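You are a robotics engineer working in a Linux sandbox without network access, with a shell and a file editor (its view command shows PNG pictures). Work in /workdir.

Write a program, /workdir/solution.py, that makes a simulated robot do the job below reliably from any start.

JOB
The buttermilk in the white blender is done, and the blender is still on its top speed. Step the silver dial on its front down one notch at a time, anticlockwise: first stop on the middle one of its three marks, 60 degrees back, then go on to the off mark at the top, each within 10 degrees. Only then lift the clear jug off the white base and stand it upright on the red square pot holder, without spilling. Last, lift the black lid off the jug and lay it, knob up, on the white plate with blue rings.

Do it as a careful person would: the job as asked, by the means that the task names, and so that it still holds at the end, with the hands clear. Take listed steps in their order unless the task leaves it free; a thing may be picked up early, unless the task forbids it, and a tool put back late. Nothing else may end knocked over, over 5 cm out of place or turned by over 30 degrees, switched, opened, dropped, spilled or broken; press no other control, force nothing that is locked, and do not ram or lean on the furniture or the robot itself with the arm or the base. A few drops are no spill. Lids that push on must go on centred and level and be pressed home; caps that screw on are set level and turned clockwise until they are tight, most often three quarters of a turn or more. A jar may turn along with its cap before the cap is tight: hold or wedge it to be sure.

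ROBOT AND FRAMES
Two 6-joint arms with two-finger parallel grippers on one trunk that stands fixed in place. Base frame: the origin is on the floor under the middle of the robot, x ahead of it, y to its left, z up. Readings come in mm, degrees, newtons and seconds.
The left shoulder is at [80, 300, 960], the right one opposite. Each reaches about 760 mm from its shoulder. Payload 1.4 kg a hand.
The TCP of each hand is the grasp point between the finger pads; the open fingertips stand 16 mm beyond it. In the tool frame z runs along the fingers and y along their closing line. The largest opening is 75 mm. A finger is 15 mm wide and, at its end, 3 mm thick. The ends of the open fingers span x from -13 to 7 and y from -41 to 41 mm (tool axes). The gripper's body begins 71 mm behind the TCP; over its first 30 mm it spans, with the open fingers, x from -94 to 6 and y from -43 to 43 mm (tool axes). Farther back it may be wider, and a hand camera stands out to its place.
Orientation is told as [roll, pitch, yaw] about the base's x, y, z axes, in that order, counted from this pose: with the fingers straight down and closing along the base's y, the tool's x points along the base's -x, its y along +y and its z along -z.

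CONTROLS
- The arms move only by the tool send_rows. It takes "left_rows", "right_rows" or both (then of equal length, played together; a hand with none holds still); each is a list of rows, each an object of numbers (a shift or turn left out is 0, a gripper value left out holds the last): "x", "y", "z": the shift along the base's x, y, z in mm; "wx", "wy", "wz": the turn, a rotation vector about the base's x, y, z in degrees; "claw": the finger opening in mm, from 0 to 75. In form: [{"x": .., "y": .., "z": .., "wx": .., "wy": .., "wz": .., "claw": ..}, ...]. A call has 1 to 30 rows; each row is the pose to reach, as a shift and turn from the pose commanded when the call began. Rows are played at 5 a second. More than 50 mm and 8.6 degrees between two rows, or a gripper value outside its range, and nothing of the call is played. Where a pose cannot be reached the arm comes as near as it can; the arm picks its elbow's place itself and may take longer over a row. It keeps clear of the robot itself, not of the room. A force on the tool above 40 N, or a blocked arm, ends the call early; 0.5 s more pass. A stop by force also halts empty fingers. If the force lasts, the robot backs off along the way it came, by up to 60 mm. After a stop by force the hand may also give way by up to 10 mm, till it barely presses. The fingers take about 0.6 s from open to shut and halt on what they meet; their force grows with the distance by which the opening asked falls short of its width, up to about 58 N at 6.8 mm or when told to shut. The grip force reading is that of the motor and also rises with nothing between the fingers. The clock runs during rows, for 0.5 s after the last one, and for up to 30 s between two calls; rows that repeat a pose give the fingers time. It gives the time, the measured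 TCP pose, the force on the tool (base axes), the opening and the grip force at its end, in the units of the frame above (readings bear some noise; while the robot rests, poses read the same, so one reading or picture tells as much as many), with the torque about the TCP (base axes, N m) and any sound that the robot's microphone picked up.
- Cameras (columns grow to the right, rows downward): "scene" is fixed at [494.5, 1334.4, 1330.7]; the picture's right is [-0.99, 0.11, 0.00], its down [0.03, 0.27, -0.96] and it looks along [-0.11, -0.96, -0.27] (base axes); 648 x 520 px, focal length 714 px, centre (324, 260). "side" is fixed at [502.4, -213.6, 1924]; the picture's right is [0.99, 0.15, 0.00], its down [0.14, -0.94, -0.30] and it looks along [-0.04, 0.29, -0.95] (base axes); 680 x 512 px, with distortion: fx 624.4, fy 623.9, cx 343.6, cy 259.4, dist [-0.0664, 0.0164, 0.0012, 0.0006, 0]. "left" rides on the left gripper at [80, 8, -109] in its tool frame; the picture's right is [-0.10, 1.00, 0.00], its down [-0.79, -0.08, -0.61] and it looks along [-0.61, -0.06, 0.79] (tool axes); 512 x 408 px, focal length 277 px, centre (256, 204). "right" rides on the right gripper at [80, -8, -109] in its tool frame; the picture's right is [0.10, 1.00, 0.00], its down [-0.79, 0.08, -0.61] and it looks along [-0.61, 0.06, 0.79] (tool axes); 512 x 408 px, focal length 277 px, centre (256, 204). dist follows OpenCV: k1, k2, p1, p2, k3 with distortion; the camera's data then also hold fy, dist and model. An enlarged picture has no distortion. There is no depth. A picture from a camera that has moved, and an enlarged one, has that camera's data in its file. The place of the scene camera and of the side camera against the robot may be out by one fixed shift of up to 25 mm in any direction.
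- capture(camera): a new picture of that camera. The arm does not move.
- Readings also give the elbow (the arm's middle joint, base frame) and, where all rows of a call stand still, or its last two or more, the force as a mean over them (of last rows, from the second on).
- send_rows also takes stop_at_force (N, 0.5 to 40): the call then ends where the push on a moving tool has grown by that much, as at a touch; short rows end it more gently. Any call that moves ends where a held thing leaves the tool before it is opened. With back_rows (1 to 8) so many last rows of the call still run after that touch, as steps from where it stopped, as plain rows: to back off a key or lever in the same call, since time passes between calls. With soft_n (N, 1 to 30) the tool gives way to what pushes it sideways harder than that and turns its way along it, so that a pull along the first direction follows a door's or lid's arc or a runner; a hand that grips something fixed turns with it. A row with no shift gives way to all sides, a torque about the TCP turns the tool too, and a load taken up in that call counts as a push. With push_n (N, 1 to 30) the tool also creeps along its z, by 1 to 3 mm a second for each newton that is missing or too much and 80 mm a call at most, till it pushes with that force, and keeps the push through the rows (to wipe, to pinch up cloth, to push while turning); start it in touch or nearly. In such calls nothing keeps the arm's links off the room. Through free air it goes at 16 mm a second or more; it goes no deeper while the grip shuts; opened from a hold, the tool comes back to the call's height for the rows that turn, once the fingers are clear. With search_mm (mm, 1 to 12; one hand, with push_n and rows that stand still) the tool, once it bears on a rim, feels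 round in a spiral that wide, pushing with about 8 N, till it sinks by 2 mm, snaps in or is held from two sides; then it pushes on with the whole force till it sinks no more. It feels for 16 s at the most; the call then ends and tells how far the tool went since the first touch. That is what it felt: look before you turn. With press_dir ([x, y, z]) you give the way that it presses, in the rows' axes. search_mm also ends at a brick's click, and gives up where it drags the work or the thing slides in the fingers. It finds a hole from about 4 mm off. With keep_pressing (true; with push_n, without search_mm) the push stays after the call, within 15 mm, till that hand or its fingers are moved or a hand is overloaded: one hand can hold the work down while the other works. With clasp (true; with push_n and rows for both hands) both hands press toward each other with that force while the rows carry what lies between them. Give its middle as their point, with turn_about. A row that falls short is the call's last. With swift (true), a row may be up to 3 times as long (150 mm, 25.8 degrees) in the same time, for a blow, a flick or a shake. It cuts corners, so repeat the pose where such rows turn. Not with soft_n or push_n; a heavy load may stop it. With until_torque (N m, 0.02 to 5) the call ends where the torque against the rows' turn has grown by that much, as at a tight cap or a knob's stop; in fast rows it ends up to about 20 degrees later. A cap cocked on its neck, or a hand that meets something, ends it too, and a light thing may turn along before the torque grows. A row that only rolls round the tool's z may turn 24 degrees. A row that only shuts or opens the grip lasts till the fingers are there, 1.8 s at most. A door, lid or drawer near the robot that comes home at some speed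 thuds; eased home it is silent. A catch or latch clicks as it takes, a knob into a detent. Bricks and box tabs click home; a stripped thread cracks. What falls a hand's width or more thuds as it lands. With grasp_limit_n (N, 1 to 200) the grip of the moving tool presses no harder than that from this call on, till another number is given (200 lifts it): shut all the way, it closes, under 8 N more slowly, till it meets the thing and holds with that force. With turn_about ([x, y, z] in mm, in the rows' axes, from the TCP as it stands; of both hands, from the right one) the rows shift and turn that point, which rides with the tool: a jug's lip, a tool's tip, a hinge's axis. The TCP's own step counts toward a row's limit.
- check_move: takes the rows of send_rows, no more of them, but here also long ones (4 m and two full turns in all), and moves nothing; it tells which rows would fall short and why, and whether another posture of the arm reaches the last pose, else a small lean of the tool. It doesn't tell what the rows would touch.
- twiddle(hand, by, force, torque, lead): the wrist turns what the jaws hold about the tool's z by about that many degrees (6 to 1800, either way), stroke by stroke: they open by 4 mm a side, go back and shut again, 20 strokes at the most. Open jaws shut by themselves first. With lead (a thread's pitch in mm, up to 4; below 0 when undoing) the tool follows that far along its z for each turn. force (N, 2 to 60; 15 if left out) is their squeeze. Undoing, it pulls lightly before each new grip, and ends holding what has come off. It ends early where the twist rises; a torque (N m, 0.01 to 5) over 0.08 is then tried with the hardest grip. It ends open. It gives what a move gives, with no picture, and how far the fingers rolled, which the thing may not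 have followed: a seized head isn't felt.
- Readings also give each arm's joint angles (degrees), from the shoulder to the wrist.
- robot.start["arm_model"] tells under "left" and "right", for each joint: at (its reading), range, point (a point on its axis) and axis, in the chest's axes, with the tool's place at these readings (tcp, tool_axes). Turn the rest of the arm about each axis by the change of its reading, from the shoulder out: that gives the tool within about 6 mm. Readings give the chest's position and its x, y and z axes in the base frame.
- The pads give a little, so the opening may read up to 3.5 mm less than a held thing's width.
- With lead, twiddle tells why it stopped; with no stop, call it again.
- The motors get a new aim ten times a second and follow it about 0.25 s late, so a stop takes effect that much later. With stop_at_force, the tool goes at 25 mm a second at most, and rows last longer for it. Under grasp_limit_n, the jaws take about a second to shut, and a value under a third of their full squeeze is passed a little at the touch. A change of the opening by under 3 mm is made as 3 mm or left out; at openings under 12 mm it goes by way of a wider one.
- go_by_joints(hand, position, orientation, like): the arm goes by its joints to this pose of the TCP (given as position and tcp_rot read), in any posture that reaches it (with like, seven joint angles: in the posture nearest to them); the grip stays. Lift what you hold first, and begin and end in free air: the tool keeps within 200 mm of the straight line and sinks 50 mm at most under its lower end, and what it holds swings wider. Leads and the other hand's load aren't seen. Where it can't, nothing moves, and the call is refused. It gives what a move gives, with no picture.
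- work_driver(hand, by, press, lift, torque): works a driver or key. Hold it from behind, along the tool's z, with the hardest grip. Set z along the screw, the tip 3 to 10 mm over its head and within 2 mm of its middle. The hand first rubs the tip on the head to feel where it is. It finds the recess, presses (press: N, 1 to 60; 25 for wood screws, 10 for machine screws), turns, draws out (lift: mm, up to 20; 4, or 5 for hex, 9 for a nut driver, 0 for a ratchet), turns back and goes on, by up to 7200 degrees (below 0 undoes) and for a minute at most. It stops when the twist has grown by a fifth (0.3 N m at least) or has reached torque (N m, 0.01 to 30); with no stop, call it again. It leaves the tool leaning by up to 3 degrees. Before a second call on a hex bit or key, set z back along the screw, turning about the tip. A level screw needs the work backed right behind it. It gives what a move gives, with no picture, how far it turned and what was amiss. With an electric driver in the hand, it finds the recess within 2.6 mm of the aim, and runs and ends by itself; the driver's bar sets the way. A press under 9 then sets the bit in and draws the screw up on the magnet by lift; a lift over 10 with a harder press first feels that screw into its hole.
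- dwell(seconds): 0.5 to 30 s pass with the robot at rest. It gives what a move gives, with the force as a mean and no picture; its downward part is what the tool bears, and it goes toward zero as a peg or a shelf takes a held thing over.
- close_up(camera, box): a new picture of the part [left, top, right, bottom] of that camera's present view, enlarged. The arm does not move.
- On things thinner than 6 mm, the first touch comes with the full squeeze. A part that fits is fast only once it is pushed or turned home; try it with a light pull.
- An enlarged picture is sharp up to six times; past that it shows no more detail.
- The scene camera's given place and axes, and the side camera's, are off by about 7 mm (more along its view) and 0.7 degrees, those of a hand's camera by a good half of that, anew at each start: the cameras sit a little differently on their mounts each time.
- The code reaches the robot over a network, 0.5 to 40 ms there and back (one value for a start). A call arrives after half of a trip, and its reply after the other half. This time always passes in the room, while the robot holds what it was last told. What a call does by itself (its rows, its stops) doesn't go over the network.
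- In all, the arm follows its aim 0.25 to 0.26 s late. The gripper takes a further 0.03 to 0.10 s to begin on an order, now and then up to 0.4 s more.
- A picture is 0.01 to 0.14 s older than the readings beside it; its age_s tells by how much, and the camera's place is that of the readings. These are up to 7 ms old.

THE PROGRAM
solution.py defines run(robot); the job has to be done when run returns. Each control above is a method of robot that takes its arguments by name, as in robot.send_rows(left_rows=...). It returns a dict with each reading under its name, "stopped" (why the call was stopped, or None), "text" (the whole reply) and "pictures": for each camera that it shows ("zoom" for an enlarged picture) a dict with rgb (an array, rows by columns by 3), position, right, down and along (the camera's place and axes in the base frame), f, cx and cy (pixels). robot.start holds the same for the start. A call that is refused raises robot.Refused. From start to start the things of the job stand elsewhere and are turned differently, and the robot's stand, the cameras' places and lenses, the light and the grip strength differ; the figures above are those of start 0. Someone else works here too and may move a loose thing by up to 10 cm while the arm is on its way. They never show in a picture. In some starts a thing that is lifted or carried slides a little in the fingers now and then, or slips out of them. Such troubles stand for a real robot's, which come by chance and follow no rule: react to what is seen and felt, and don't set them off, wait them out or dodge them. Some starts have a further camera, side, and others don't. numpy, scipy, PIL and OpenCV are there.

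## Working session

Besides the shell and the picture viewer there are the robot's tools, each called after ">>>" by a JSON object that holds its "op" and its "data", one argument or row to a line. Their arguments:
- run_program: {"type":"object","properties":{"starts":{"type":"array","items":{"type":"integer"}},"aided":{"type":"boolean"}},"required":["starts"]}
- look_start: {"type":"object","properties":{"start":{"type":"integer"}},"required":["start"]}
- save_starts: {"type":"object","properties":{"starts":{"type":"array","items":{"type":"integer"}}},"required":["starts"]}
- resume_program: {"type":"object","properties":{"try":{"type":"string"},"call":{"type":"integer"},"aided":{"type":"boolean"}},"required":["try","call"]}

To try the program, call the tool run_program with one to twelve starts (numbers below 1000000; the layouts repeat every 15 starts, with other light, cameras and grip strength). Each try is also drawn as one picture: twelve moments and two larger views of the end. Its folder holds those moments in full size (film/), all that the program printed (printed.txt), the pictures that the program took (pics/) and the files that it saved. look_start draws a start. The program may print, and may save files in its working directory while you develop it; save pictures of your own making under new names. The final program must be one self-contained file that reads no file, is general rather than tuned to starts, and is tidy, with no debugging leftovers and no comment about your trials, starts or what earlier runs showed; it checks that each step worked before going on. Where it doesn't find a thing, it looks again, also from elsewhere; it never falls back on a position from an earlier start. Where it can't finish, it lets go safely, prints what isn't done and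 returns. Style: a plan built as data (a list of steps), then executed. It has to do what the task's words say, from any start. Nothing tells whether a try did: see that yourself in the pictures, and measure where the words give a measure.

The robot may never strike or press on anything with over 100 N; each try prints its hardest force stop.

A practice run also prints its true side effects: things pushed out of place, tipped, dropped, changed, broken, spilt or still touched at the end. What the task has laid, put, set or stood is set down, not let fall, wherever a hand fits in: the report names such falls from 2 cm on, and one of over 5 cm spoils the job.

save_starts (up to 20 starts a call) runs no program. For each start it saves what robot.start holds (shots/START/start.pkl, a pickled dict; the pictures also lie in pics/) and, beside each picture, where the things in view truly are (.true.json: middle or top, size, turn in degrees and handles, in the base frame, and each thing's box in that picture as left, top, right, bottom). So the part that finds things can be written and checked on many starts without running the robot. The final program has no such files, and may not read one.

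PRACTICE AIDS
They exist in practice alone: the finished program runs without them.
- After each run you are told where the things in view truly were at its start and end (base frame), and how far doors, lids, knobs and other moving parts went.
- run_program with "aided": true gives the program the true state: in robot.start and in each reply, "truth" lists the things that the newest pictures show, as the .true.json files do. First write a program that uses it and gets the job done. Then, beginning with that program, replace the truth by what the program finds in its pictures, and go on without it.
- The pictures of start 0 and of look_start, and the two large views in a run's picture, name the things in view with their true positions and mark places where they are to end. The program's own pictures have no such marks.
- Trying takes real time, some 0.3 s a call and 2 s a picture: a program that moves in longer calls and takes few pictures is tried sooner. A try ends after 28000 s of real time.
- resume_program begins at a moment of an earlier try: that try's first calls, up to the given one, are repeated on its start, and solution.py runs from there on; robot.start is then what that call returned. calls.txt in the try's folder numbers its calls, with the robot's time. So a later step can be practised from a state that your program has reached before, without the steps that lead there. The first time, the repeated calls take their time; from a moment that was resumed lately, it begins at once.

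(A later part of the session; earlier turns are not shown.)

```bash
cd /workdir; ls; wc -l src/*.py; cat build.sh xb.sh; cat src/a_head.py src/b_shapes.py
```

```text
acc.py
build.sh
bundle.py
cal.py
dv.py
e1.py
e10.py
e11.py
e12.py
e13.py
e14.py
e15.py
e16.py
e17.py
e2.py
e3.py
e4.py
e5.py
e6.py
e7.py
e8.py
e9.py
ed.py
exp.py
fv.py
ih.py
jl.py
ld.py
lib.py
m1.py
m10.py
m11.py
m12.py
m13.py
m14.py
m15.py
m16.py
m2.py
m3.py
m4.py
m5.py
m6.py
m7.py
m8.py
m9.py
mk.sh
mont.py
ov.py
pics
res.py
runs
sh.py
shots
solution.py
src
src_ctx4
src_ctx5
start0
summ.py
sup.py
t1.py
t2.py
t3.py
t4.py
tl.py
v
x1.py
x2.py
x3.py
xb.sh
  111 src/a_head.py
  111 src/b_shapes.py
  174 src/c_vision.py
  160 src/d_arm.py
  530 src/e_job.py
   65 src/z_dev.py
 1151 total
#!/bin/bash
# ./build.sh [dev]
cd /workdir
python3 - "$1" <<'P'
import glob,sys
files=sorted(glob.glob('src/[a-y]*.py'))+(['src/z_dev.py'] if sys.argv[1]=='dev' else [])
open('solution.py','w').write('\n\n\n'.join(open(f).read().strip('\n') for f in files)+'\n')
P
python3 -c "import solution" && wc -l solution.py
#!/bin/bash
# ./xb.sh file 'sed expr'
./build.sh dev >/dev/null; sed "$2" $1 >> solution.py; python3 -c "import solution"
"""Switch the blender off, stand its jug on the pot holder and lay the lid on the plate.

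Things are found by fitting their known outlines to the hand cameras' pictures. The arms are
soft and their readings are off by some degrees, so each grasp is aimed from close by, each
setting down is watched by the other hand's camera, and heights are found by touch.
Lengths are in mm and angles in degrees.
"""
from collections import namedtuple
from itertools import product

import cv2
import numpy as np
from scipy.ndimage import map_coordinates
from scipy.spatial.transform import Rotation

UP = np.array([0.0, 0.0, 1.0])
FINGERS_DOWN = np.diag([-1.0, 1.0, -1.0])


class Trouble(Exception):
    """A step could not be finished."""


def require(condition, complaint):
    if not condition:
        raise Trouble(complaint)


# ---------------------------------------------------------------- geometry

def unit(vector):
    return np.asarray(vector, float) / np.linalg.norm(vector)


def rotation(vector):
    return Rotation.from_rotvec(np.asarray(vector, float), degrees=True).as_matrix()


def rotation_vector(matrix):
    return Rotation.from_matrix(matrix).as_rotvec(degrees=True)


def yawed(angle):
    return rotation(UP * angle)


def heading(vector):
    return np.degrees(np.arctan2(vector[1], vector[0]))


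def level(vector):
    return np.array([vector[0], vector[1], 0.0])


def tool_turn(roll, pitch, yaw):
    return Rotation.from_euler("xyz", [roll, pitch, yaw], degrees=True).as_matrix() @ FINGERS_DOWN


def tool_angles(turn):
    return Rotation.from_matrix(turn @ FINGERS_DOWN.T).as_euler("xyz", degrees=True)


class Pose(namedtuple("Pose", "place turn")):
    """A frame: its origin and its rotation matrix."""

    def at(self, points):
        return np.asarray(points, float) @ self.turn.T + self.place

    def own(self, points):
        return (np.asarray(points, float) - self.place) @ self.turn

    def carrying(self, inner):
        """A pose given in this frame, in the terms of the outer one."""
        return Pose(self.at(inner.place), self.turn @ inner.turn)

    def seeing(self, outer):
        return Pose(self.own(outer.place), self.turn.T @ outer.turn)

    def moved(self, shift=(0, 0, 0), spin=(0, 0, 0)):
        return Pose(self.place + np.asarray(shift, float), rotation(spin) @ self.turn)

    def swung(self, pivot, spin):
        swing = rotation(spin)
        return Pose(pivot + swing @ (self.place - pivot), swing @ self.turn)

    def gap_to(self, other):
        return other.place - self.place, rotation_vector(other.turn @ self.turn.T)

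    def path_to(self, other, longest, widest):
        """Even steps to the other pose, none longer or turning wider than this."""
        shift, spin = self.gap_to(other)
        count = int(max(np.linalg.norm(shift) / longest, np.linalg.norm(spin) / widest)) + 1
        return [self.moved(shift * share, spin * share) for share in np.arange(1, count + 1) / count]


def upright(place, yaw=0.0):
    return Pose(np.asarray(place, float), yawed(yaw))


def lean_of(pose):
    """The rotation vector that takes the vertical to the pose's z axis."""
    across = np.cross(UP, pose.turn[:, 2])
    return across / np.sinc(np.arccos(min(1.0, pose.turn[2, 2])) / np.pi) * 180 / np.pi


def rocked(pose, radius, lean, way=1):
    """A thing tipped by lean over the edge of its round foot, or with way -1 tipped back."""
    edge = pose.place + radius * np.cross(lean, pose.turn[:, 2]) / max(np.linalg.norm(lean), 1e-6)
    return pose.swung(edge, way * np.asarray(lean))


# ---------------------------------------------------------------- shapes

LIGHT, WHITE, RED = 0, 1, 2

# A convex piece of a thing. sign: +1 where it is lighter (or redder) than what lies round it.
# kind: a "solid" hides other solids' edges, a "mark" lies on a surface, a "band" is the near
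# side of an upright cylinder. keep picks the outline points that count.
Part = namedtuple("Part", "points sign layer kind keep", defaults=(LIGHT, "solid", None))


def lathe(*profile):
    """Points of a body of revolution about z, from (radius, height) pairs."""
    angles = np.linspace(0, 2 * np.pi, 64, endpoint=False)
    return np.concatenate([np.c_[radius * np.cos(angles), radius * np.sin(angles), np.full(64, height)]
                           for radius, height in profile])


def rod(start, end, radius):
    ball = lathe(*((radius * np.cos(a), radius * np.sin(a)) for a in np.linspace(-1.3, 1.3, 7)))[::4]
    return np.r_[ball + start, ball + end]


def dark_band(radius, bottom, top, keep=None):
    return Part(np.array([[radius, 0, bottom], [radius, 0, top]], float), -1, kind="band", keep=keep)


def rounded_square(half, corner, height):
    ring = lathe((corner, height))
    return ring + (half - corner) * np.sign(ring) * [1, 1, 0]


def finger(side, opening, root):
    """A finger in the tool frame, from its tip back to root: (z, far edge's x, thickness)."""
    z, x, thickness = root
    corners = [(6.5, 0, 16), (-6.7, 0, 16), (6.5, 2.6, 16), (-6.7, 2.6, 16),
               (6.5, 0, z), (x, 0, z), (6.5, thickness, z)]
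    return (np.array(corners) + [0, opening / 2, 0]) * [1, side, 1]


def fingertips(opening):
    def near_tip(points):
        return (points[:, 2] > -10) | ((points[:, 2] > -30) & (np.abs(points[:, 1]) < opening / 2 + 0.5))
    return [Part(finger(side, opening, (-34, -40.8, 11.7)), -1, keep=near_tip) for side in (1, -1)]


GRIPPER_BODY = np.array(list(product((-60, 6), (-60, 60), (-66, -100))), float)
HAND_CORNERS = np.array([(0, -27, 16), (0, 27, 16), (0, -45, -70), (0, 45, -70), (95, -30, -110), (95, 15, -110)])
FINGER_CORNER = np.array([6.5, 0, 16])


class Lens:
    """A hand camera in its tool frame; error is how far it truly sits from its given place."""

    def __init__(self, picture, tool):
        self.place = tool.own(picture["position"])
        self.axes = np.array([picture["right"], picture["down"], picture["along"]]) @ tool.turn
        self.focal = picture["f"]
        self.centre = np.array([picture["cx"], picture["cy"]])
        self.size = np.array(picture["rgb"].shape[1::-1])
        self.error = np.zeros(3)

    def project(self, points):
        local = (points - self.place - self.error) @ self.axes.T
        return self.focal * local[..., :2] / np.maximum(local[..., 2:], 1.0) + self.centre

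    def mask(self, opening):
        mask = np.zeros(self.size[::-1], np.uint8)
        if opening is not None:
            for piece in [finger(side, opening, (-66, -63, 23)) for side in (1, -1)] + [GRIPPER_BODY]:
                cv2.fillConvexPoly(mask, cv2.convexHull(self.project(piece).astype(np.int32)), 1)
        return cv2.dilate(mask, np.ones((13, 13), np.uint8)) > 0


# Each thing's own frame stands on the middle of its foot. The blender's dial faces -x, and the
# jug's handle points to -y.
DIAL_AXIS = unit([1, 0, -0.06])
DIAL = Pose(np.array([-81.5, 0, 84.4]), np.array([np.cross([0, 1, 0], -DIAL_AXIS), [0, 1, 0], -DIAL_AXIS]).T)
BLADE_HEIGHT = 24
BASE_RADIUS, BASE_HEIGHT = 85, 150
DISC = [Part(DIAL.at(lathe((35.8, 0), (35.8, -5))), -1, kind="mark")]
BLENDER = DISC + [Part(lathe((85, 12), (84.4, 40), (81.8, 90), (77.4, 115), (61, 149)), 1, WHITE,
                       keep=lambda points: points[:, 2] < 143)]

HANDLE_LINE = [(0, -74, 77.5), (0, -99, 88.8), (0, -108, 102.5), (0, -108, 168), (0, -99, 178.3), (0, -78, 182)]
HANDLE_GRIP = np.array([0, -108, 116.0])
HANDLE = [Part(rod(start, end, 8.7), -1, keep=lambda points: points[:, 1] < -77)
          for start, end in zip(HANDLE_LINE, HANDLE_LINE[1:])]
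HANDLE_BEND = [part._replace(keep=lambda points: (points[:, 1] < -77) & (points[:, 2] < 145)) for part in HANDLE[:3]]
COLLAR = [dark_band(50, 0, 31.5)]
JUG = COLLAR + HANDLE
JUG_MASS_CENTRE = np.array([0, -8, 88.0])
LID_SEAT = 193

KNOB_FOOT = 28
CAP = Part(lathe((73.5, 13), (73.5, 22), (70.5, 25), (25, KNOB_FOOT)), -1)
KNOB = Part(lathe((25, KNOB_FOOT), (25, 36), (22, 39)), -1)
PLUG = Part(lathe((62, 0), (63, 12)), -1)
LID = [CAP, KNOB, dark_band(73.5, 13, 22, keep=lambda points: points[:, 2] > 21.9), dark_band(25, KNOB_FOOT, 36)]
# Over the plate only the lid's lower edge shows against white; on it, that edge is lost in shadow.
LID_FOOT = [CAP._replace(keep=lambda points: points[:, 2] < 21), PLUG]
LID_TOP = [CAP._replace(keep=lambda points: points[:, 2] > 21), KNOB]
# The hand that holds the jug sees its handle and, through the glass, its lid. The origin is the point gripped.
HELD_JUG = ([Part(part.points - HANDLE_GRIP, -1, keep=lambda points: points[:, 1] < 31) for part in HANDLE]
            + [Part(part.points - HANDLE_GRIP + LID_SEAT * UP, -1) for part in (CAP, PLUG)])

POT_HOLDER = [Part(np.r_[rounded_square(73, 34.5, 4), rounded_square(73, 34.5, 7)], 1, RED)]
POT_HOLDER_TOP = 11
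PLATE = [Part(lathe((130, 22.4), (130, 24)), 1, WHITE)]
PLATE_WELL = 4
```

```bash
cd /workdir; cat src/c_vision.py src/d_arm.py
```

```text
# ---------------------------------------------------------------- vision

Sighting = namedtuple("Sighting", "pose support")


class View:
    """A hand camera's picture, with the part that the hand's own gripper hides."""

    def __init__(self, picture, tool, lens, opening):
        self.eye = picture["position"] + tool.turn @ lens.error
        self.axes = np.array([picture["right"], picture["down"], picture["along"]])
        self.focal = picture["f"]
        self.centre = np.array([picture["cx"], picture["cy"]])
        self.tool, self.lens = tool, lens
        self.hidden = lens.mask(opening)
        rgb = cv2.GaussianBlur(picture["rgb"].astype(np.float32), (0, 0), 0.7)
        most, least = rgb.max(2), rgb.min(2)
        redness = (rgb[..., 0] - rgb[..., 1:].max(2)) / (rgb.sum(2) + 30)
        self.layers = np.stack([most + 1.5 * (most - least), least, 1000 * np.clip(redness - 0.04, 0, 0.1)])
        self.size = np.array(rgb.shape[1::-1])
        self.covered = np.zeros(rgb.shape[:2], np.uint8)

    def project(self, points):
        local = (points - self.eye) @ self.axes.T
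        return self.focal * local[..., :2] / np.maximum(local[..., 2:], 1.0) + self.centre

    def scale(self, point):
        """Pixels per mm at this point."""
        return self.focal / max((point - self.eye) @ self.axes[2], 40.0)

    def cover(self, points):
        """Leave out what lies behind the convex body with these corners."""
        cv2.fillConvexPoly(self.covered, cv2.convexHull(self.project(points).astype(np.int32)), 1)

    def shows(self, points):
        pixels = np.clip(self.project(points), 0, self.size - 1).astype(int)
        inside = ((pixels > 2) & (pixels < self.size - 3)).all(-1)
        whole = np.clip(self.lens.project(self.tool.own(points)), 0, self.lens.size - 1).astype(int)
        return inside & ~self.hidden[whole[..., 1], whole[..., 0]] & (self.covered[pixels[..., 1], pixels[..., 0]] == 0)

    def read(self, layer, pixels, order=1):
        layer = np.broadcast_to(layer, pixels.shape[:-1])
        return map_coordinates(self.layers, [layer, pixels[..., 1] - 0.5, pixels[..., 0] - 0.5],
                               order=order, mode="nearest")

    def contrast(self, edges, pixels, reach, order=1):
        """The step across each edge, the expected way round: plain, and relative to the light."""
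        inner, outer = pixels - edges.normals * reach, pixels + edges.normals * reach
        inside, outside = self.read(edges.layers, inner, order), self.read(edges.layers, outer, order)
        step = edges.signs * (inside - outside)
        return step, step / (np.abs(inside) + np.abs(outside) + 30)


Edges = namedtuple("Edges", "points normals layers signs")


def border(view, part, pose):
    """The corners of a part's outline, in order, in the thing's own frame."""
    if part.kind == "band":
        (radius, _, bottom), (_, _, top) = part.points
        eye = pose.own(view.eye)
        angles = np.radians(heading(eye)) + np.linspace(-1, 1, 21) * np.arccos(
            min(1.0, radius / np.hypot(*eye[:2])))
        arc = radius * np.c_[np.cos(angles), np.sin(angles), np.zeros(21)]
        return np.r_[arc + UP * bottom, arc[::-1] + UP * top]
    pixels = view.project(pose.at(part.points)).astype(np.float32)
    return part.points[cv2.convexHull(pixels, returnPoints=False)[:, 0]]


def outline(view, shape, pose, spacing):
    """Evenly spaced points on the shape's outline, with their outward normals in the picture."""
    borders = [border(view, part, pose) for part in shape]
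    polygons = [view.project(pose.at(corners)).astype(np.float32) for corners in borders]
    columns = []
    for part, corners, polygon in zip(shape, borders, polygons):
        sides = np.roll(corners, -1, 0) - corners
        lengths = np.linalg.norm(sides, axis=1) + 1e-6
        ends = np.cumsum(lengths)
        along = np.arange(spacing / 2, ends[-1], spacing)
        index = np.searchsorted(ends, along)
        points = corners[index] + sides[index] * (1 - (ends[index] - along) / lengths[index])[:, None]
        normals = (np.roll(polygon, -1, 0) - polygon)[index][:, ::-1] * [1, -1]
        normals /= np.linalg.norm(normals, axis=1, keepdims=True) + 1e-9
        normals *= np.sign(cv2.contourArea(polygon, oriented=True))
        keep = np.ones(len(points), bool) if part.keep is None else part.keep(points)
        beside = view.project(pose.at(points)) + normals
        for other, cover in zip(shape, polygons):
            if other is not part and other.kind == part.kind == "solid":
                keep &= np.array([cv2.pointPolygonTest(cover, tuple(p), False) < 0 for p in beside], bool)
        columns.append((points[keep], normals[keep], np.full(keep.sum(), part.layer),
                        np.full(keep.sum(), part.sign)))
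    return Edges(*map(np.concatenate, zip(*columns)))


def search(view, shape, pose, spread, step, count):
    """The best few places, within a box of this half size, for the outline to lie on edges."""
    edges = outline(view, shape, pose, 1.8 * step)
    shifts = np.array(list(product(*(np.arange(-(half // step), half // step + 1) * step for half in spread))))
    shifts = shifts @ pose.turn.T
    points = pose.at(edges.points) + shifts[:, None]
    shown = view.shows(points)
    _, strength = view.contrast(edges, view.project(points), 0.8 * step * view.scale(pose.place), 0)
    scores = (np.clip(strength / 0.2, -0.5, 1) * shown).sum(1) / (shown.sum(1) + 0.25 * len(edges.points) + 1)
    found = []
    for _ in range(count):
        best = np.argmax(scores)
        found.append(Sighting(pose.moved(shifts[best]), scores[best]))
        scores = np.where(np.linalg.norm(shifts - shifts[best], axis=1) > 2.9 * step, scores, -1)
    return found


def refine(view, shape, pose, prior, leeway, reach):
    """Pull the outline onto the nearest edges. leeway: how far shift and turn may leave the prior."""
    frame = np.kron(np.eye(2), prior.turn)
    stiffness = frame @ np.diag(np.maximum(leeway, 1e-3) ** -2.0) @ frame.T
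    support = 0.0
    for window in reach * np.linspace(1, 0.25, 14):
        scale = view.scale(pose.place)
        edges = outline(view, shape, pose, reach / 2)
        total = len(edges.points)
        edges = Edges(*(column[view.shows(pose.at(edges.points))] for column in edges))
        if len(edges.points) < 20:
            return Sighting(pose, 0.0)
        pixels = view.project(pose.at(edges.points))
        width = max(2.5, window * scale)
        offsets = np.linspace(-width, width, 41)
        probes = pixels + offsets[:, None, None] * edges.normals
        step, strength = np.mean([view.contrast(edges, probes, max(1.0, gap * scale))
                                  for gap in (0.4, 1.0, 2.0)], 0)
        best = np.argmax(step * np.exp(-0.4 * (offsets[:, None] / width) ** 2), 0)
        misses, strength = offsets[best], strength[best, np.arange(len(best))]
        weights = np.clip(strength / 0.15, 0, 1) ** 2 / (1 + (2.5 * misses / width) ** 2) ** 2
        weights *= 12 / len(misses) / max(0.5, 0.3 * scale) ** 2
        slopes = np.stack([((view.project(pose.moved(nudge[:3], nudge[3:]).at(edges.points)) - pixels)
                            * edges.normals).sum(1) for nudge in np.eye(6)], 1)
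        change = np.linalg.solve(slopes.T * weights @ slopes + stiffness,
                                 slopes.T * weights @ misses + stiffness @ np.r_[pose.gap_to(prior)])
        pose = pose.moved(change[:3], change[3:])
        found = (strength > 0.06) & (np.abs(misses) < max(1.5, 1.2 * scale))
        support = found.sum() / max(len(found), 0.45 * total)
    return Sighting(pose, support)


def locate(view, shape, guesses, spread, sway, step=5.0):
    """The best fit near any of the guesses: within spread (mm) and about sway (degrees) of it."""
    tries = [(sighting, guess) for guess in guesses for sighting in search(view, shape, guess, spread, step, 3)]
    tries.sort(key=lambda entry: -entry[0].support)
    fits = [refine(view, shape, sighting.pose, guess, np.r_[spread, sway], 1.3 * step)
            for sighting, guess in tries[:5]]
    return max(fits, key=lambda fit: fit.support, default=Sighting(None, 0.0))


def dial_angle(view, blender):
    """How far clockwise from the off mark the dial's blade points, and how plainly it shows."""
    def read(angles, along, across, height):
        turn = np.radians(angles)[:, None, None]
        up = along * np.cos(turn) - across * np.sin(turn)
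        right = along * np.sin(turn) + across * np.cos(turn)
        points = np.stack([up, -right, np.full(up.shape, height)], -1)
        return view.read(WHITE, view.project(blender.at(DIAL.at(points))))

    tilts = np.arange(-12, 12.1, 0.5)
    along, across = np.meshgrid(np.arange(24, 32.1, 0.5), np.arange(-3, 3.1, 0.5))
    ink = sum((read(tilts + mark, along, across, 0) * np.exp(-(across / 2.5) ** 2)).mean((1, 2))
              for mark in (0, 60, 120))
    angles = np.arange(-30, 150, 0.5)
    along, across = np.meshgrid(np.arange(-15, 15.1, 0.5), np.arange(-7, 7.1, 0.25))
    profiles = np.log(read(angles, along, across, BLADE_HEIGHT) + 20).mean(2)
    lines = (np.diff(profiles) ** 2).sum(1)
    best = np.argmax(lines)
    rivals = lines[np.abs((angles - angles[best] + 90) % 180 - 90) > 15]
    return angles[best] - tilts[np.argmax(ink)], lines[best] / rivals.max()


# ---------------------------------------------------------------- arms

JOINT_STIFFNESS = np.array([80, 80, 80, 10, 10, 10.0])  # N m per radian
USEFUL_ELBOW = (20, 162)
HELD_UP = 35  # a lag behind the aim that friction alone does not explain
WIDE_OPEN = 75


class Chain:
    """An arm's six joints."""

    def __init__(self, model, chest):
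        moving = np.linalg.norm(model["axis"], axis=1) > 0.5
        self.rest, self.limits, points, axes = (np.array(model[key], float)[moving]
                                                for key in ("at", "range", "point", "axis"))
        self.points, self.axes = chest.at(points), axes @ chest.turn.T
        turn = Rotation.from_matrix(chest.turn @ np.transpose(model["tool_axes"])).as_matrix()
        self.tool = Pose(chest.at(model["tcp"]), turn)

    def forward(self, angles):
        """The tool's pose, with a point and the direction of each joint's axis."""
        link, points, axes = upright((0, 0, 0)), [], []
        for point, axis, change in zip(self.points, self.axes, angles - self.rest):
            points.append(link.at(point))
            axes.append(link.turn @ unit(axis))
            link = link.swung(points[-1], axes[-1] * change)
        return Pose(link.at(self.tool.place), link.turn @ self.tool.turn), np.array(points), np.array(axes)

    def solve(self, goal):
        """The angles that come nearest to the goal, and by how much they miss it."""
        angles = self.rest
        for _ in range(40):
            tool, points, axes = self.forward(angles)
            miss = np.r_[tool.gap_to(goal)] * [1, 1, 1, 3, 3, 3]
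            if np.abs(miss).max() < 0.05:
                break
            slopes = np.c_[np.radians(np.cross(axes, tool.place - points)), 3 * axes]
            change = np.linalg.solve(slopes @ slopes.T + 0.05 * np.eye(6), slopes @ miss)
            angles = np.clip(angles + change * min(1, 20 / np.abs(change).max()), *self.limits.T)
        return angles, np.linalg.norm(miss)

    def margin(self, *goals):
        """The least room that any joint has left at these goals; below zero if out of reach."""
        def room(angles, miss):
            return min(*(angles - self.limits[:, 0]), *(self.limits[:, 1] - angles),
                       angles[2] - USEFUL_ELBOW[0], USEFUL_ELBOW[1] - angles[2]) - miss
        return min(room(*self.solve(goal)) for goal in goals)

    def braced(self, goal, mass_centre, weight):
        """The pose to command so that the soft joints, under this load, sag to the goal."""
        angles, _ = self.solve(goal)
        tool, points, axes = self.forward(angles)
        torques = np.cross(axes, tool.at(mass_centre) - points) @ UP * weight / 1000
        return self.forward(angles + np.degrees(torques / JOINT_STIFFNESS))[0]


class Arm:
    """One arm with its gripper and camera. aim is the pose last commanded."""

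    def __init__(self, robot, readings, side):
        self.robot, self.readings, self.side = robot, readings, side
        chest = Pose(np.array(readings["chest position"]), np.transpose(readings["chest axes"]))
        self.chain = Chain(readings["arm_model"][side], chest)
        self.shoulder = self.chain.points[1]
        self.aim = self.pose
        self.lens = Lens(readings["pictures"][side], self.pose)
        self.finger_pictures = [readings["pictures"][side]["rgb"]]

    @property
    def pose(self):
        return Pose(np.array(self.readings[self.side + "_position"], float),
                    tool_turn(*self.readings[self.side + "_tcp_rot"]))

    @property
    def opening(self):
        return self.readings[self.side + "_grip_width"]

    @property
    def gripping(self):
        return self.readings[self.side + "_finger_force"] > 5

    def order(self, control, aim, **arguments):
        try:
            reply = control(**arguments)
        except self.robot.Refused as refusal:
            raise Trouble(f"the {self.side} arm refused: {refusal}") from refusal
        self.readings.update(reply)
        self.aim = self.pose if reply["stopped"] else aim
        if reply["stopped"]:
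            raise Trouble(f"the {self.side} arm stopped: {reply['stopped']}")

    def play(self, aims, claw=None, **options):
        grip = {} if claw is None else {"claw": float(claw)}
        for first in range(0, len(aims), 30):
            part = aims[first:first + 30]
            rows = [dict(zip(("x", "y", "z", "wx", "wy", "wz"), np.r_[self.aim.gap_to(aim)].tolist()), **grip)
                    for aim in part]
            self.order(self.robot.send_rows, part[-1], **{self.side + "_rows": rows}, **options)

    def move(self, goal, claw=None, pace=35):
        self.play(self.aim.path_to(goal, pace, 7), claw)

    def reach(self, goal, stride=30):
        """Go to the goal in strides, each making up for what the soft joints have fallen short by."""
        for waypoint in self.pose.path_to(goal, stride, 15) + [goal] * 3:
            shift, spin = self.pose.gap_to(waypoint)
            if np.linalg.norm(shift) > 1.5 or np.linalg.norm(spin) > 0.8:
                self.move(self.aim.moved(shift, spin), pace=15)
            require(np.linalg.norm(self.aim.place - self.pose.place) < HELD_UP, f"the {self.side} hand is held up")

    def leap(self, aim):
        """Go by the joints, which unlike rows bears any lag behind the aim."""
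        self.order(self.robot.go_by_joints, aim, hand=self.side, position=aim.place.tolist(),
                   orientation=tool_angles(aim.turn).tolist(), like=self.readings[self.side + "_joint angles"])

    def wait(self, seconds):
        self.order(self.robot.dwell, self.aim, seconds=seconds)

    def grip(self, force, width, name):
        self.play([self.aim] * 2, 0, grasp_limit_n=force)
        require(abs(self.opening - width) < 5, f"the fingers missed the {name}")

    def release(self, claw):
        self.play([self.aim] * 3, claw)

    def back_off(self):
        self.move(self.aim.moved(-65 * self.aim.turn[:, 2]), pace=15)

    def facing(self, eye, point):
        """The tool's pose that puts its camera at eye, with the point in the part clear of the fingers."""
        sight = np.subtract(point, eye)
        pitch = np.degrees(np.arcsin(unit(sight)[2])) + 75
        turn = tool_turn(0, -pitch, heading(sight))
        return Pose(np.array(eye) - turn @ self.lens.place, turn)

    def look(self):
        picture = self.robot.capture(camera=self.side)["pictures"][self.side]
        if self.opening > WIDE_OPEN - 0.5 and len(self.finger_pictures) < 4:
            self.calibrate(picture)
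        return View(picture, self.pose, self.lens, self.opening)

    def calibrate(self, picture):
        """Find the camera's true place from the fingertips, the one thing dark in all pictures."""
        self.finger_pictures.append(picture["rgb"])
        self.lens.error = np.zeros(3)
        view = View({**picture, "rgb": np.max(self.finger_pictures, 0)}, self.pose, self.lens, None)
        fit = locate(view, fingertips(WIDE_OPEN), [self.pose], (10, 10, 10), (0, 0, 0), 2)
        if fit.support > 0.5:
            self.lens.error = -self.pose.own(fit.pose.place)

    def zoom(self, points, margin):
        """An enlarged view of these points and so many mm round them."""
        local = self.pose.own(np.vstack(points))
        pixels = self.lens.project(local)
        border = margin * self.lens.focal / np.linalg.norm(local - self.lens.place, axis=1, keepdims=True)
        low, high = (pixels - border).min(0), (pixels + border).max(0)
        half = self.lens.size / 2 * np.clip(((high - low) / self.lens.size).max(), 1 / 6, 0.99)
        middle = np.clip((low + high) / 2, half, self.lens.size - half)
        reply = self.robot.close_up(camera=self.side, box=np.r_[middle - half, middle + half].astype(int).tolist())
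        return View(reply["pictures"]["zoom"], self.pose, self.lens, self.opening)
```

```bash
cd /workdir; cat src/e_job.py
```

```text
# ---------------------------------------------------------------- finding and watching

COUNTER = 800
SURE, LIKELY = 0.7, 0.55

# A thing on the counter, the hand that looks for it, and its lookouts as (eye, point looked at).
Landmark = namedtuple("Landmark", "name shape yaws sway least side lookouts")
THE_BLENDER = Landmark("blender", BLENDER, (0,), (5, 5, 10), SURE, "right", [
    ((270, -100, 1020), (620, -60, 900)), ((280, -250, 1060), (660, -120, 900)), ((280, -10, 1060), (660, 0, 900))])
THE_POT_HOLDER = Landmark("pot holder", POT_HOLDER, (0, 30, 60), (6, 6, 20), SURE, "left", [
    ((230, 370, 1070), (510, 110, 810)), ((240, 340, 1130), (520, -30, 810)), ((240, 380, 1130), (540, 260, 810))])
THE_PLATE = Landmark("plate", PLATE, (0,), (6, 6, 0), SURE, "right", [
    ((300, -160, 1100), (340, 350, 810)), ((280, -130, 1160), (440, 400, 810)), ((300, -130, 1160), (270, 400, 810))])
THE_FALLEN_LID = Landmark("lid", LID, (0,), (8, 8, 0), LIKELY, "left", [
    ((220, 400, 1070), (370, 320, 810)), ((230, 370, 1070), (450, 190, 810)), ((230, 300, 1070), (440, 430, 810))])


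class Astray(Trouble):
    """A thing is not, or no longer, where it should be."""


def scan(view, landmark):
    """The best fit of the landmark on all the counter that this view shows."""
    cells = np.array(list(product(range(250, 850, 100), range(-400, 601, 100), [COUNTER])), float)
    guesses = [upright(cell, yaw) for cell in cells[view.shows(cells + 30 * UP)] for yaw in landmark.yaws]
    return locate(view, landmark.shape, guesses, (56, 56, 56), landmark.sway, 8)


def search_for(arm, landmark):
    """Look from one lookout after another. Gives the landmark's pose and where it was seen from."""
    for eye, point in landmark.lookouts:
        arm.leap(arm.facing(eye, point))
        arm.wait(0.5)
        pose, support = scan(arm.look(), landmark)
        if support > landmark.least:
            return pose, eye
    raise Trouble(f"the {landmark.name} is nowhere to be seen")


def seek(arm, shape, guesses, sway, viewpoints, claw):
    """Look near the guesses from one viewpoint after another. Gives the pose, or None."""
    for viewpoint in viewpoints:
        arm.move(viewpoint, claw)
        pose, support = locate(arm.look(), shape, guesses, (40, 40, 40), sway, 4)
        if support > LIKELY:
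            return pose
    return None


def sight(view, name, shape, guess, spread, sway, step=4):
    """A closer fit of a thing that has been found before."""
    pose, support = locate(view, shape, [guess], spread, sway, step)
    require(support > LIKELY, f"the {name} is not where it was seen")
    return pose


class Watch:
    """A hand that keeps its camera on the landmark on which the other hand sets something down."""

    def __init__(self, arm, landmark):
        self.arm, self.landmark = arm, landmark
        self.find()

    def find(self):
        arm, landmark = self.arm, self.landmark
        self.pose, eye = search_for(arm, landmark)
        arm.leap(arm.facing(eye, self.pose.place + 25 * UP))
        arm.wait(0.5)
        self.pose = sight(arm.zoom(self.rim, 30), landmark.name, landmark.shape, self.pose, (24, 24, 24), landmark.sway)

    @property
    def rim(self):
        return self.pose.at(self.landmark.shape[0].points)

    @property
    def frame(self):
        """The landmark's place, with axes that are level as the landmark shows the counter to be."""
        return Pose(self.pose.place, rotation(lean_of(self.pose)))

    def confirm(self, view):
        pose, support = locate(view, self.landmark.shape, [self.pose], (12, 12, 0), (0, 0, self.landmark.sway[2]), 4)
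        if support < SURE:
            raise Astray(f"the {self.landmark.name} has been moved")
        self.pose = pose

    def spot(self, cargo, offset, landed, lean=(0, 0, 0)):
        """The cargo's offset from the landmark, expected about here. None if it does not show."""
        shape, spread = (cargo.standing, (24, 24, 2)) if landed else (cargo.hanging, (40, 40, 40))
        foot = upright(level(offset) + cargo.seat * UP if landed else offset)
        guess = self.frame.carrying(rocked(foot, cargo.radius, lean))
        view = self.arm.zoom([*self.rim, *guess.at(lathe((cargo.radius, 0), (cargo.radius, 35)))], 35)
        sway = 4 + np.linalg.norm(lean) / 8
        pose, support = locate(view, shape, [guess], spread, (sway, sway, 0), 4)
        view.cover((pose if support > LIKELY else guess).at(lathe((cargo.radius + 6, -5), (cargo.radius + 21, 200))))
        self.confirm(view)
        return rocked(self.frame.seeing(pose), cargo.radius, lean, -1).place if support > LIKELY else None


# ---------------------------------------------------------------- carrying

Cargo = namedtuple("Cargo", [
    "name",
    "hanging", "standing", "radius",  # what the watching hand sees of it
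    "weight", "mass_centre",          # in N, and in its own frame
    "width", "claw",                  # of the part gripped, and the opening that lets it go
    "droop",                          # how far its load rolls the hand beyond the readings
    "pace", "lift",                   # the longest step of its carry, and the carry's height
    "seat",                           # its foot's height over the counter at the end
    "heights",                        # where its way down pauses for a look
    "touch"])                         # the lag that tells of its landing
THE_JUG = Cargo("jug", COLLAR, COLLAR, radius=50, weight=9.6, mass_centre=JUG_MASS_CENTRE, width=16, claw=38,
                droop=2, pace=25, lift=70, seat=POT_HOLDER_TOP, heights=(110, 45), touch=26)
THE_LID = Cargo("lid", LID_FOOT, LID_TOP, radius=70, weight=1.0, mass_centre=20 * UP, width=50, claw=WIDE_OPEN,
                droop=0, pace=200, lift=45, seat=PLATE_WELL, heights=(45, 25), touch=9)

FULL_GRIP = 200
RIGHTS_ITSELF = 15  # a lean from which the jug settles on its foot when it is let go


class Carry:
    """A thing in a hand. Places are those of its foot; swing is the hand's yaw since it gripped."""

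    def __init__(self, arm, cargo, pose):
        arm.grip(FULL_GRIP, cargo.width, cargo.name)
        self.arm, self.cargo, self.pose = arm, cargo, pose
        self.grasp = arm.pose
        self.hang = self.stance = self.grasp.seeing(pose)  # in the tool frame: as it is, and stood upright
        self.foot = self.hang.place
        self.tilt = np.zeros(3)
        self.aim = upright(pose.place)
        self.lags = []

    @property
    def place(self):
        return self.arm.pose.at(self.foot)

    @property
    def lean(self):
        return self.aim.turn @ self.tilt

    @property
    def held(self):
        return self.arm.opening > self.cargo.width / 2

    @property
    def lag(self):
        """How far above its aim the thing hangs in free air."""
        return np.mean(self.lags) if self.lags else 0.0

    def tool_for(self, aim, droop=0.0):
        turn = aim.turn @ rotation(self.pose.turn[:, 0] * droop) @ self.grasp.turn
        return Pose(aim.place - turn @ self.foot, turn)

    def move(self, tool):
        self.arm.move(tool)

    def inspect(self):
        """The lid hangs under the fingers, where it cannot lean."""

    def bear(self, aim, share=1.0):
        """Aim the hand so that, with this share of the thing's weight on it, the thing is at aim."""
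        tool = self.tool_for(aim, share * self.cargo.droop)
        self.move(self.arm.chain.braced(tool, self.hang.at(self.cargo.mass_centre), share * self.cargo.weight))
        self.aim = aim
        if abs(self.arm.opening - self.cargo.width) > 4:
            self.arm.wait(1)
        require(self.held, f"the {self.cargo.name} slipped out of the fingers")

    def go(self, place, swing=None):
        """Carry it in short steps. The arm's friction leaves it within a band about each aim."""
        goal = Pose(place - UP * self.lag, self.aim.turn if swing is None else yawed(swing))
        for aim in self.aim.path_to(goal, self.cargo.pace, 8):
            self.bear(aim)
            if self.place[2] > self.pose.place[2] + 15:
                self.lags.append(self.place[2] - aim.place[2])

    def take_weight(self):
        for share in (0.45, 0.9):
            self.bear(self.aim, share)

    def rise(self):
        """Go up till the foot is well clear of where the thing stood."""
        top = self.pose.place[2] + self.cargo.lift
        self.go(level(self.aim.place) + UP * top)
        for _ in range(9):
            self.inspect()
            if self.place[2] > top - self.cargo.touch:
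                return
            self.bear(self.aim.moved(20 * UP))
        raise Trouble(f"the {self.cargo.name} does not come up")

    def land(self):
        """Lower it till the hand no longer follows its aim."""
        for _ in range(24):
            self.bear(self.aim.moved(-UP * self.cargo.touch / 3))
            if self.place[2] - self.aim.place[2] > self.lag + self.cargo.touch:
                return
        raise Trouble(f"the {self.cargo.name} meets nothing to stand on")

    def let_go(self):
        """Hand over the weight and open. Gives the thing's pose."""
        for share in (0.5, 0.0):
            self.bear(Pose(self.place, self.aim.turn), share)
        rest = Pose(self.place, self.aim.turn @ self.grasp.turn @ self.stance.turn)
        self.arm.release(self.cargo.claw)
        return rest


class JugCarry(Carry):
    """The jug hangs beside the fingers, and leans if it slips. foot is then where its foot will be
    once it is tipped back over its lowest edge."""

    def move(self, tool):
        self.arm.leap(tool)

    def inspect(self):
        """See whether the jug has slipped in the fingers, and if so how it hangs now."""
        tool, view = self.arm.pose, self.arm.look()
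        expected = tool.carrying(self.hang).carrying(upright(HANDLE_GRIP))
        unchanged = locate(view, HELD_JUG, [expected], (4, 4, 4), (3, 3, 3), 4).support
        gripped = tool.turn @ self.grasp.turn.T @ self.pose.turn
        guesses = [Pose(tool.at((0, 0, -10)), rotation(tool.turn[:, 1] * pitch) @ gripped).carrying(upright(-15 * UP, yaw))
                   for pitch in range(-40, 71, 10) for yaw in range(-90, 61, 15)]
        pose, support = locate(view, HELD_JUG, guesses, (15, 15, 25), (10, 10, 10))
        if support > max(SURE, unchanged + 0.25):
            self.rehang(pose.carrying(upright(-HANDLE_GRIP)))

    def rehang(self, pose):
        tool, before = self.arm.pose, self.place
        stood = rocked(pose, self.cargo.radius, lean_of(pose), -1)
        self.hang, self.foot = tool.seeing(pose), tool.own(stood.place)
        self.stance = Pose(stood.at(pose.own(tool.place)), tool.turn).seeing(stood)
        self.tilt = self.aim.turn.T @ lean_of(pose)
        self.aim = self.aim.moved(self.place - before)

    def land(self):
        """Land it, and while it leans draw its handle over, the fingers serving as a hinge."""
        super().land()
        for _ in range(3):
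            self.inspect()
            if np.linalg.norm(self.lean) < RIGHTS_ITSELF:
                return
            pressed = Pose(self.place - 10 * UP, self.aim.turn)
            for self.foot in np.linspace(self.foot, self.stance.place, int(np.linalg.norm(self.lean) / 5) + 2):
                self.bear(pressed, 0.3)
            self.hang, self.tilt = self.stance, np.zeros(3)
        raise Trouble("the jug cannot be stood up")


# ---------------------------------------------------------------- the job

DIAL_TOLERANCE = 5
HANDLE_DEPTH = 25  # how far behind the TCP the handle is held, where the fingers are broad
ON_TARGET = 18
ATTEMPTS = 4


class Job:
    """The steps. What a hand has found is kept in terms of that hand's own readings."""

    def __init__(self, robot):
        readings = dict(robot.start)
        self.arms = {side: Arm(robot, readings, side) for side in ("left", "right")}
        self.left, self.right = self.arms.values()
        self.blender = self.jug = self.lid = self.watch = self.carry = None
        self.target = None  # the watched landmark's place, for the hand that carries

    def rest(self, *sides):
        for side in sides:
            arm = self.arms[side]
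            arm.move(Pose(np.array([340, np.sign(arm.shoulder[1]) * 320, 1110]), tool_turn(0, -30, 0)), WIDE_OPEN)

    def find_blender(self):
        if self.blender is None:
            self.blender, _ = search_for(self.right, THE_BLENDER)

    # The dial

    def read_dial(self):
        view = self.right.zoom([self.blender.at(DIAL.place)], 62)
        self.blender = sight(view, "dial", DISC, self.blender, (24, 24, 24), (0, 0, 0))
        angle, clarity = dial_angle(view, self.blender)
        require(clarity > 2, "the dial cannot be read")
        return angle

    def dial_grasp(self, roll, distance=0):
        tool = Pose(self.blender.at(DIAL.at((4, 0, 21 + distance))), self.blender.turn @ tool_turn(0, -57, 0))
        return tool.swung(self.blender.at(DIAL.place), self.blender.turn @ DIAL_AXIS * roll)

    def turn_dial(self, mark):
        arm = self.right
        arm.move(self.dial_grasp(0, 75), 55)
        excess = np.clip(self.read_dial() - mark, -65, 65)
        if abs(excess) <= DIAL_TOLERANCE:
            return
        arm.reach(self.dial_grasp(excess / 2, 45))
        self.read_dial()
        arm.reach(self.dial_grasp(excess / 2), 8)
        arm.grip(25, 33, "dial")
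        centre, axis = self.blender.at(DIAL.place), self.blender.turn @ DIAL_AXIS
        arm.play([arm.aim.swung(centre, -axis * angle) for angle in np.linspace(0, excess, 14)[1:]])
        arm.release(55)
        arm.move(arm.aim.moved(-55 * axis), pace=15)

    def check_dial(self, mark):
        self.right.wait(2)
        require(abs(self.read_dial() - mark) <= DIAL_TOLERANCE, "the dial is off its mark")

    # Taking the jug and the lid

    def find_jug(self):
        if self.jug is None:
            self.jug = Pose(self.blender.at(BASE_HEIGHT * UP), self.blender.turn)
        guesses = [self.jug.moved(spin=UP * yaw) for yaw in (-15, 0, 15)]
        viewpoints = [Pose(self.jug.at(place), self.jug.turn @ tool_turn(0, -70, 0))
                      for place in ((-150, -120, 120), (-170, -170, 170), (-190, -80, 150))]
        pose = seek(self.right, JUG, guesses, (2, 2, 10), viewpoints, THE_JUG.claw)
        require(pose is not None, "the jug is nowhere to be seen")
        self.jug = pose

    def handle_grasp(self, pitch, distance=0):
        return Pose(self.jug.at(HANDLE_GRIP + (HANDLE_DEPTH - distance, 0, 0)), self.jug.turn @ tool_turn(0, -pitch, 5))

    def take_jug(self):
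        arm = self.right
        pitch = max((85, 90), key=lambda pitch: min(5, arm.chain.margin(self.handle_grasp(pitch).moved(70 * UP))))
        arm.reach(self.handle_grasp(pitch, 66 + HANDLE_DEPTH))
        self.jug = sight(arm.look(), "handle", HANDLE_BEND, self.jug, (4, 18, 18), (1, 0.5, 0), 3)
        arm.reach(self.handle_grasp(pitch, 31 + HANDLE_DEPTH), 12)
        self.jug = sight(arm.look(), "handle", HANDLE_BEND, self.jug, (3, 8, 8), (0, 0, 0), 2)
        arm.reach(self.handle_grasp(pitch), 8)
        self.carry = JugCarry(arm, THE_JUG, self.jug)

    def knob_grasp(self, pitch, back=0, up=0):
        yaw = heading(self.lid.place - self.left.shoulder)
        turn = self.lid.turn @ tool_turn(0, -pitch, yaw)
        corner = self.lid.at(yawed(yaw) @ (-back, 0, KNOB_FOOT + 1.5 + up))
        return Pose(corner - turn @ FINGER_CORNER, turn)

    def knob_pitch(self):
        def room(pitch):
            return min(8, self.left.chain.margin(self.knob_grasp(pitch, up=55)))
        return max((35, 40, 45, 50, 55), key=room)

    def seek_lid(self):
        pitch = self.knob_pitch()
        viewpoints = [self.knob_grasp(pitch, 90, 75), self.knob_grasp(pitch - 12, 50, 90)]
        return seek(self.left, LID, [self.lid], (5, 5, 0), viewpoints, WIDE_OPEN)

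    def find_lid(self):
        """Look where the lid was left, and failing that all over the counter."""
        pose = self.seek_lid()
        if pose is None:
            self.rest("left")
            self.lid, _ = search_for(self.left, THE_FALLEN_LID)
            pose = self.seek_lid()
        require(pose is not None, "the lid is nowhere to be seen")
        self.lid = pose

    def take_lid(self):
        arm, pitch = self.left, self.knob_pitch()
        arm.reach(self.knob_grasp(pitch, 30, 25))
        self.lid = sight(arm.look(), "lid", LID, self.lid, (15, 15, 15), (2, 2, 0), 3)
        arm.reach(self.knob_grasp(pitch, 0, 8), 10)
        self.lid = sight(arm.look(), "lid", LID, self.lid, (6, 6, 6), (1, 1, 0), 2)
        arm.reach(self.knob_grasp(pitch), 4)
        self.carry = Carry(arm, THE_LID, self.lid)

    # Carrying and setting down

    def watch_over(self, landmark):
        self.watch = Watch(self.arms[landmark.side], landmark)
        self.target = level(self.watch.pose.place) + COUNTER * UP

    def relate_to_blender(self):
        """Put the target in the right hand's terms, by way of the blender that both hands see."""
        seen, support = scan(self.left.look(), THE_BLENDER)
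        offset = seen.own(self.watch.pose.place) if support > SURE else self.blender.own(self.target)
        self.target = self.blender.at(level(offset))

    def best_swing(self):
        """The swing that leaves most room to the joints, and between the hand and the blender."""
        carry, arm = self.carry, self.carry.arm
        natural = heading(self.target - arm.shoulder) - heading(carry.pose.place - arm.shoulder)

        def merit(swing):
            tool = carry.tool_for(upright(self.target + carry.cargo.seat * UP, swing))
            above = tool.moved(UP * (carry.place - self.target))
            tool = tool.moved(tool.turn @ (carry.foot - carry.stance.place))
            room = min(12, arm.chain.margin(tool, tool.moved(-60 * tool.turn[:, 2]), above))
            if carry.cargo is THE_JUG:
                gaps = np.linalg.norm((tool.at(HAND_CORNERS) - self.blender.place)[:, :2], axis=1) - BASE_RADIUS
                room = min(room, (gaps.min() - 10) / 3)
            return room - abs(swing - natural) / 15
        return max(range(-60, 81, 10), key=merit)

    def carry_over(self):
        carry = self.carry
        carry.rise()
        carry.go(level(self.target) + UP * (carry.pose.place[2] + carry.cargo.lift), self.best_swing())

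    def lift(self):
        self.carry.take_weight()
        self.carry_over()

    def measure(self, landed=False):
        """The cargo's offset from its seat, as the watching hand sees it."""
        carry = self.carry
        carry.arm.wait(0.5)
        carry.inspect()
        offset = self.watch.spot(carry.cargo, carry.place - self.target, landed, carry.lean)
        if offset is not None:
            self.target = carry.place - offset
        return carry.place - self.target - carry.cargo.seat * UP

    def lower(self):
        carry, cargo = self.carry, self.carry.cargo
        self.watch.confirm(self.watch.arm.zoom(self.watch.rim, 30))
        for height in cargo.heights + cargo.heights[-1:] * 3:
            carry.go(self.target + UP * (cargo.seat + height))
            miss = level(self.measure())
            if height == cargo.heights[-1] and np.linalg.norm(miss) < 8:
                break
        carry.bear(carry.aim.moved(-miss))
        carry.land()
        if np.linalg.norm(self.measure(landed=True)) > ON_TARGET:
            raise Astray(f"the {cargo.name} has come down beside its place")

    def set_down(self):
        """Bring the cargo down on the landmark, and follow the landmark if it is moved meanwhile."""
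        for _ in range(ATTEMPTS):
            try:
                return self.lower()
            except Astray as trouble:
                print(f"Looking again: {trouble}.")
            self.carry.rise()
            before = self.watch.pose.place
            self.watch.find()
            self.target = self.target + level(self.watch.pose.place - before)
            self.carry_over()
        raise Trouble(f"the {self.carry.cargo.name} does not come to rest on the {self.watch.landmark.name}")

    def leave(self, pose):
        """Note where the hand has left its cargo."""
        if self.carry.cargo is THE_JUG:
            self.jug = pose
        else:
            self.lid = pose
        self.carry = None

    def release(self):
        arm = self.carry.arm
        self.leave(self.carry.let_go())
        arm.back_off()

    def check_placed(self, cargo):
        offset = self.watch.spot(cargo, np.zeros(3), landed=True)
        require(offset is not None and np.linalg.norm(level(offset)) < ON_TARGET,
                f"the {cargo.name} is not squarely on the {self.watch.landmark.name}")
        if cargo is THE_JUG:
            top = self.watch.frame.at(offset + LID_SEAT * UP)
            self.lid = upright(level(top) + UP * (COUNTER + cargo.seat + LID_SEAT))

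    # After trouble

    def put_down(self):
        """Free the hand that carries. What has slipped out is expected at the nearer end of its way."""
        carry = self.carry
        if carry is None:
            return
        seat = Pose(self.target + carry.cargo.seat * UP, carry.aim.turn @ carry.pose.turn)
        gone, to_go = (np.linalg.norm(level(end.place - carry.place)) for end in (carry.pose, seat))
        if not carry.held:
            return self.leave(carry.pose if gone < to_go else seat)
        if gone > ON_TARGET:
            self.carry_over()
            carry.go(seat.place + UP * carry.cargo.heights[-1])
        carry.land()
        self.release()

    def withdraw(self):
        for arm in self.arms.values():
            if arm.gripping:
                arm.release(min(WIDE_OPEN, arm.opening + 20))
            arm.back_off()
        self.blender = None


PLAN = [
    ("raise the hands", [(Job.rest, "left", "right")]),
    ("turn the dial to its middle mark", [(Job.find_blender,), (Job.turn_dial, 60), (Job.check_dial, 60)]),
    ("turn the dial to the off mark", [(Job.find_blender,), (Job.turn_dial, 0), (Job.check_dial, 0)]),
    ("stand the jug on the pot holder", [
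        (Job.find_blender,), (Job.watch_over, THE_POT_HOLDER), (Job.relate_to_blender,), (Job.find_jug,),
        (Job.take_jug,), (Job.lift,), (Job.set_down,), (Job.release,), (Job.check_placed, THE_JUG)]),
    ("lay the lid on the plate", [
        (Job.rest, "right"), (Job.watch_over, THE_PLATE), (Job.find_lid,),
        (Job.take_lid,), (Job.lift,), (Job.set_down,), (Job.release,), (Job.check_placed, THE_LID)]),
    ("take the hands clear", [(Job.rest, "left", "right")]),
]
RECOVERY = [(Job.put_down,), (Job.withdraw,), (Job.rest, "left", "right")]


def attempt(job, steps):
    try:
        for step, *arguments in steps:
            step(job, *arguments)
    except Trouble as trouble:
        print(f"Trouble: {trouble}.")
        return False
    return True


def accomplish(job, steps):
    """Try the steps a few times; after each trouble the hands are freed and drawn away."""
    for _ in range(ATTEMPTS):
        if attempt(job, steps):
            return True
        if not any(attempt(job, RECOVERY) for _ in range(ATTEMPTS)):
            break
    return False


def run(robot):
    job = Job(robot)
    for index, (_, steps) in enumerate(PLAN):
        if not accomplish(job, steps):
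            print("Not done: " + "; ".join(goal for goal, _ in PLAN[index:]) + ".")
            return
    print("Done.")
```

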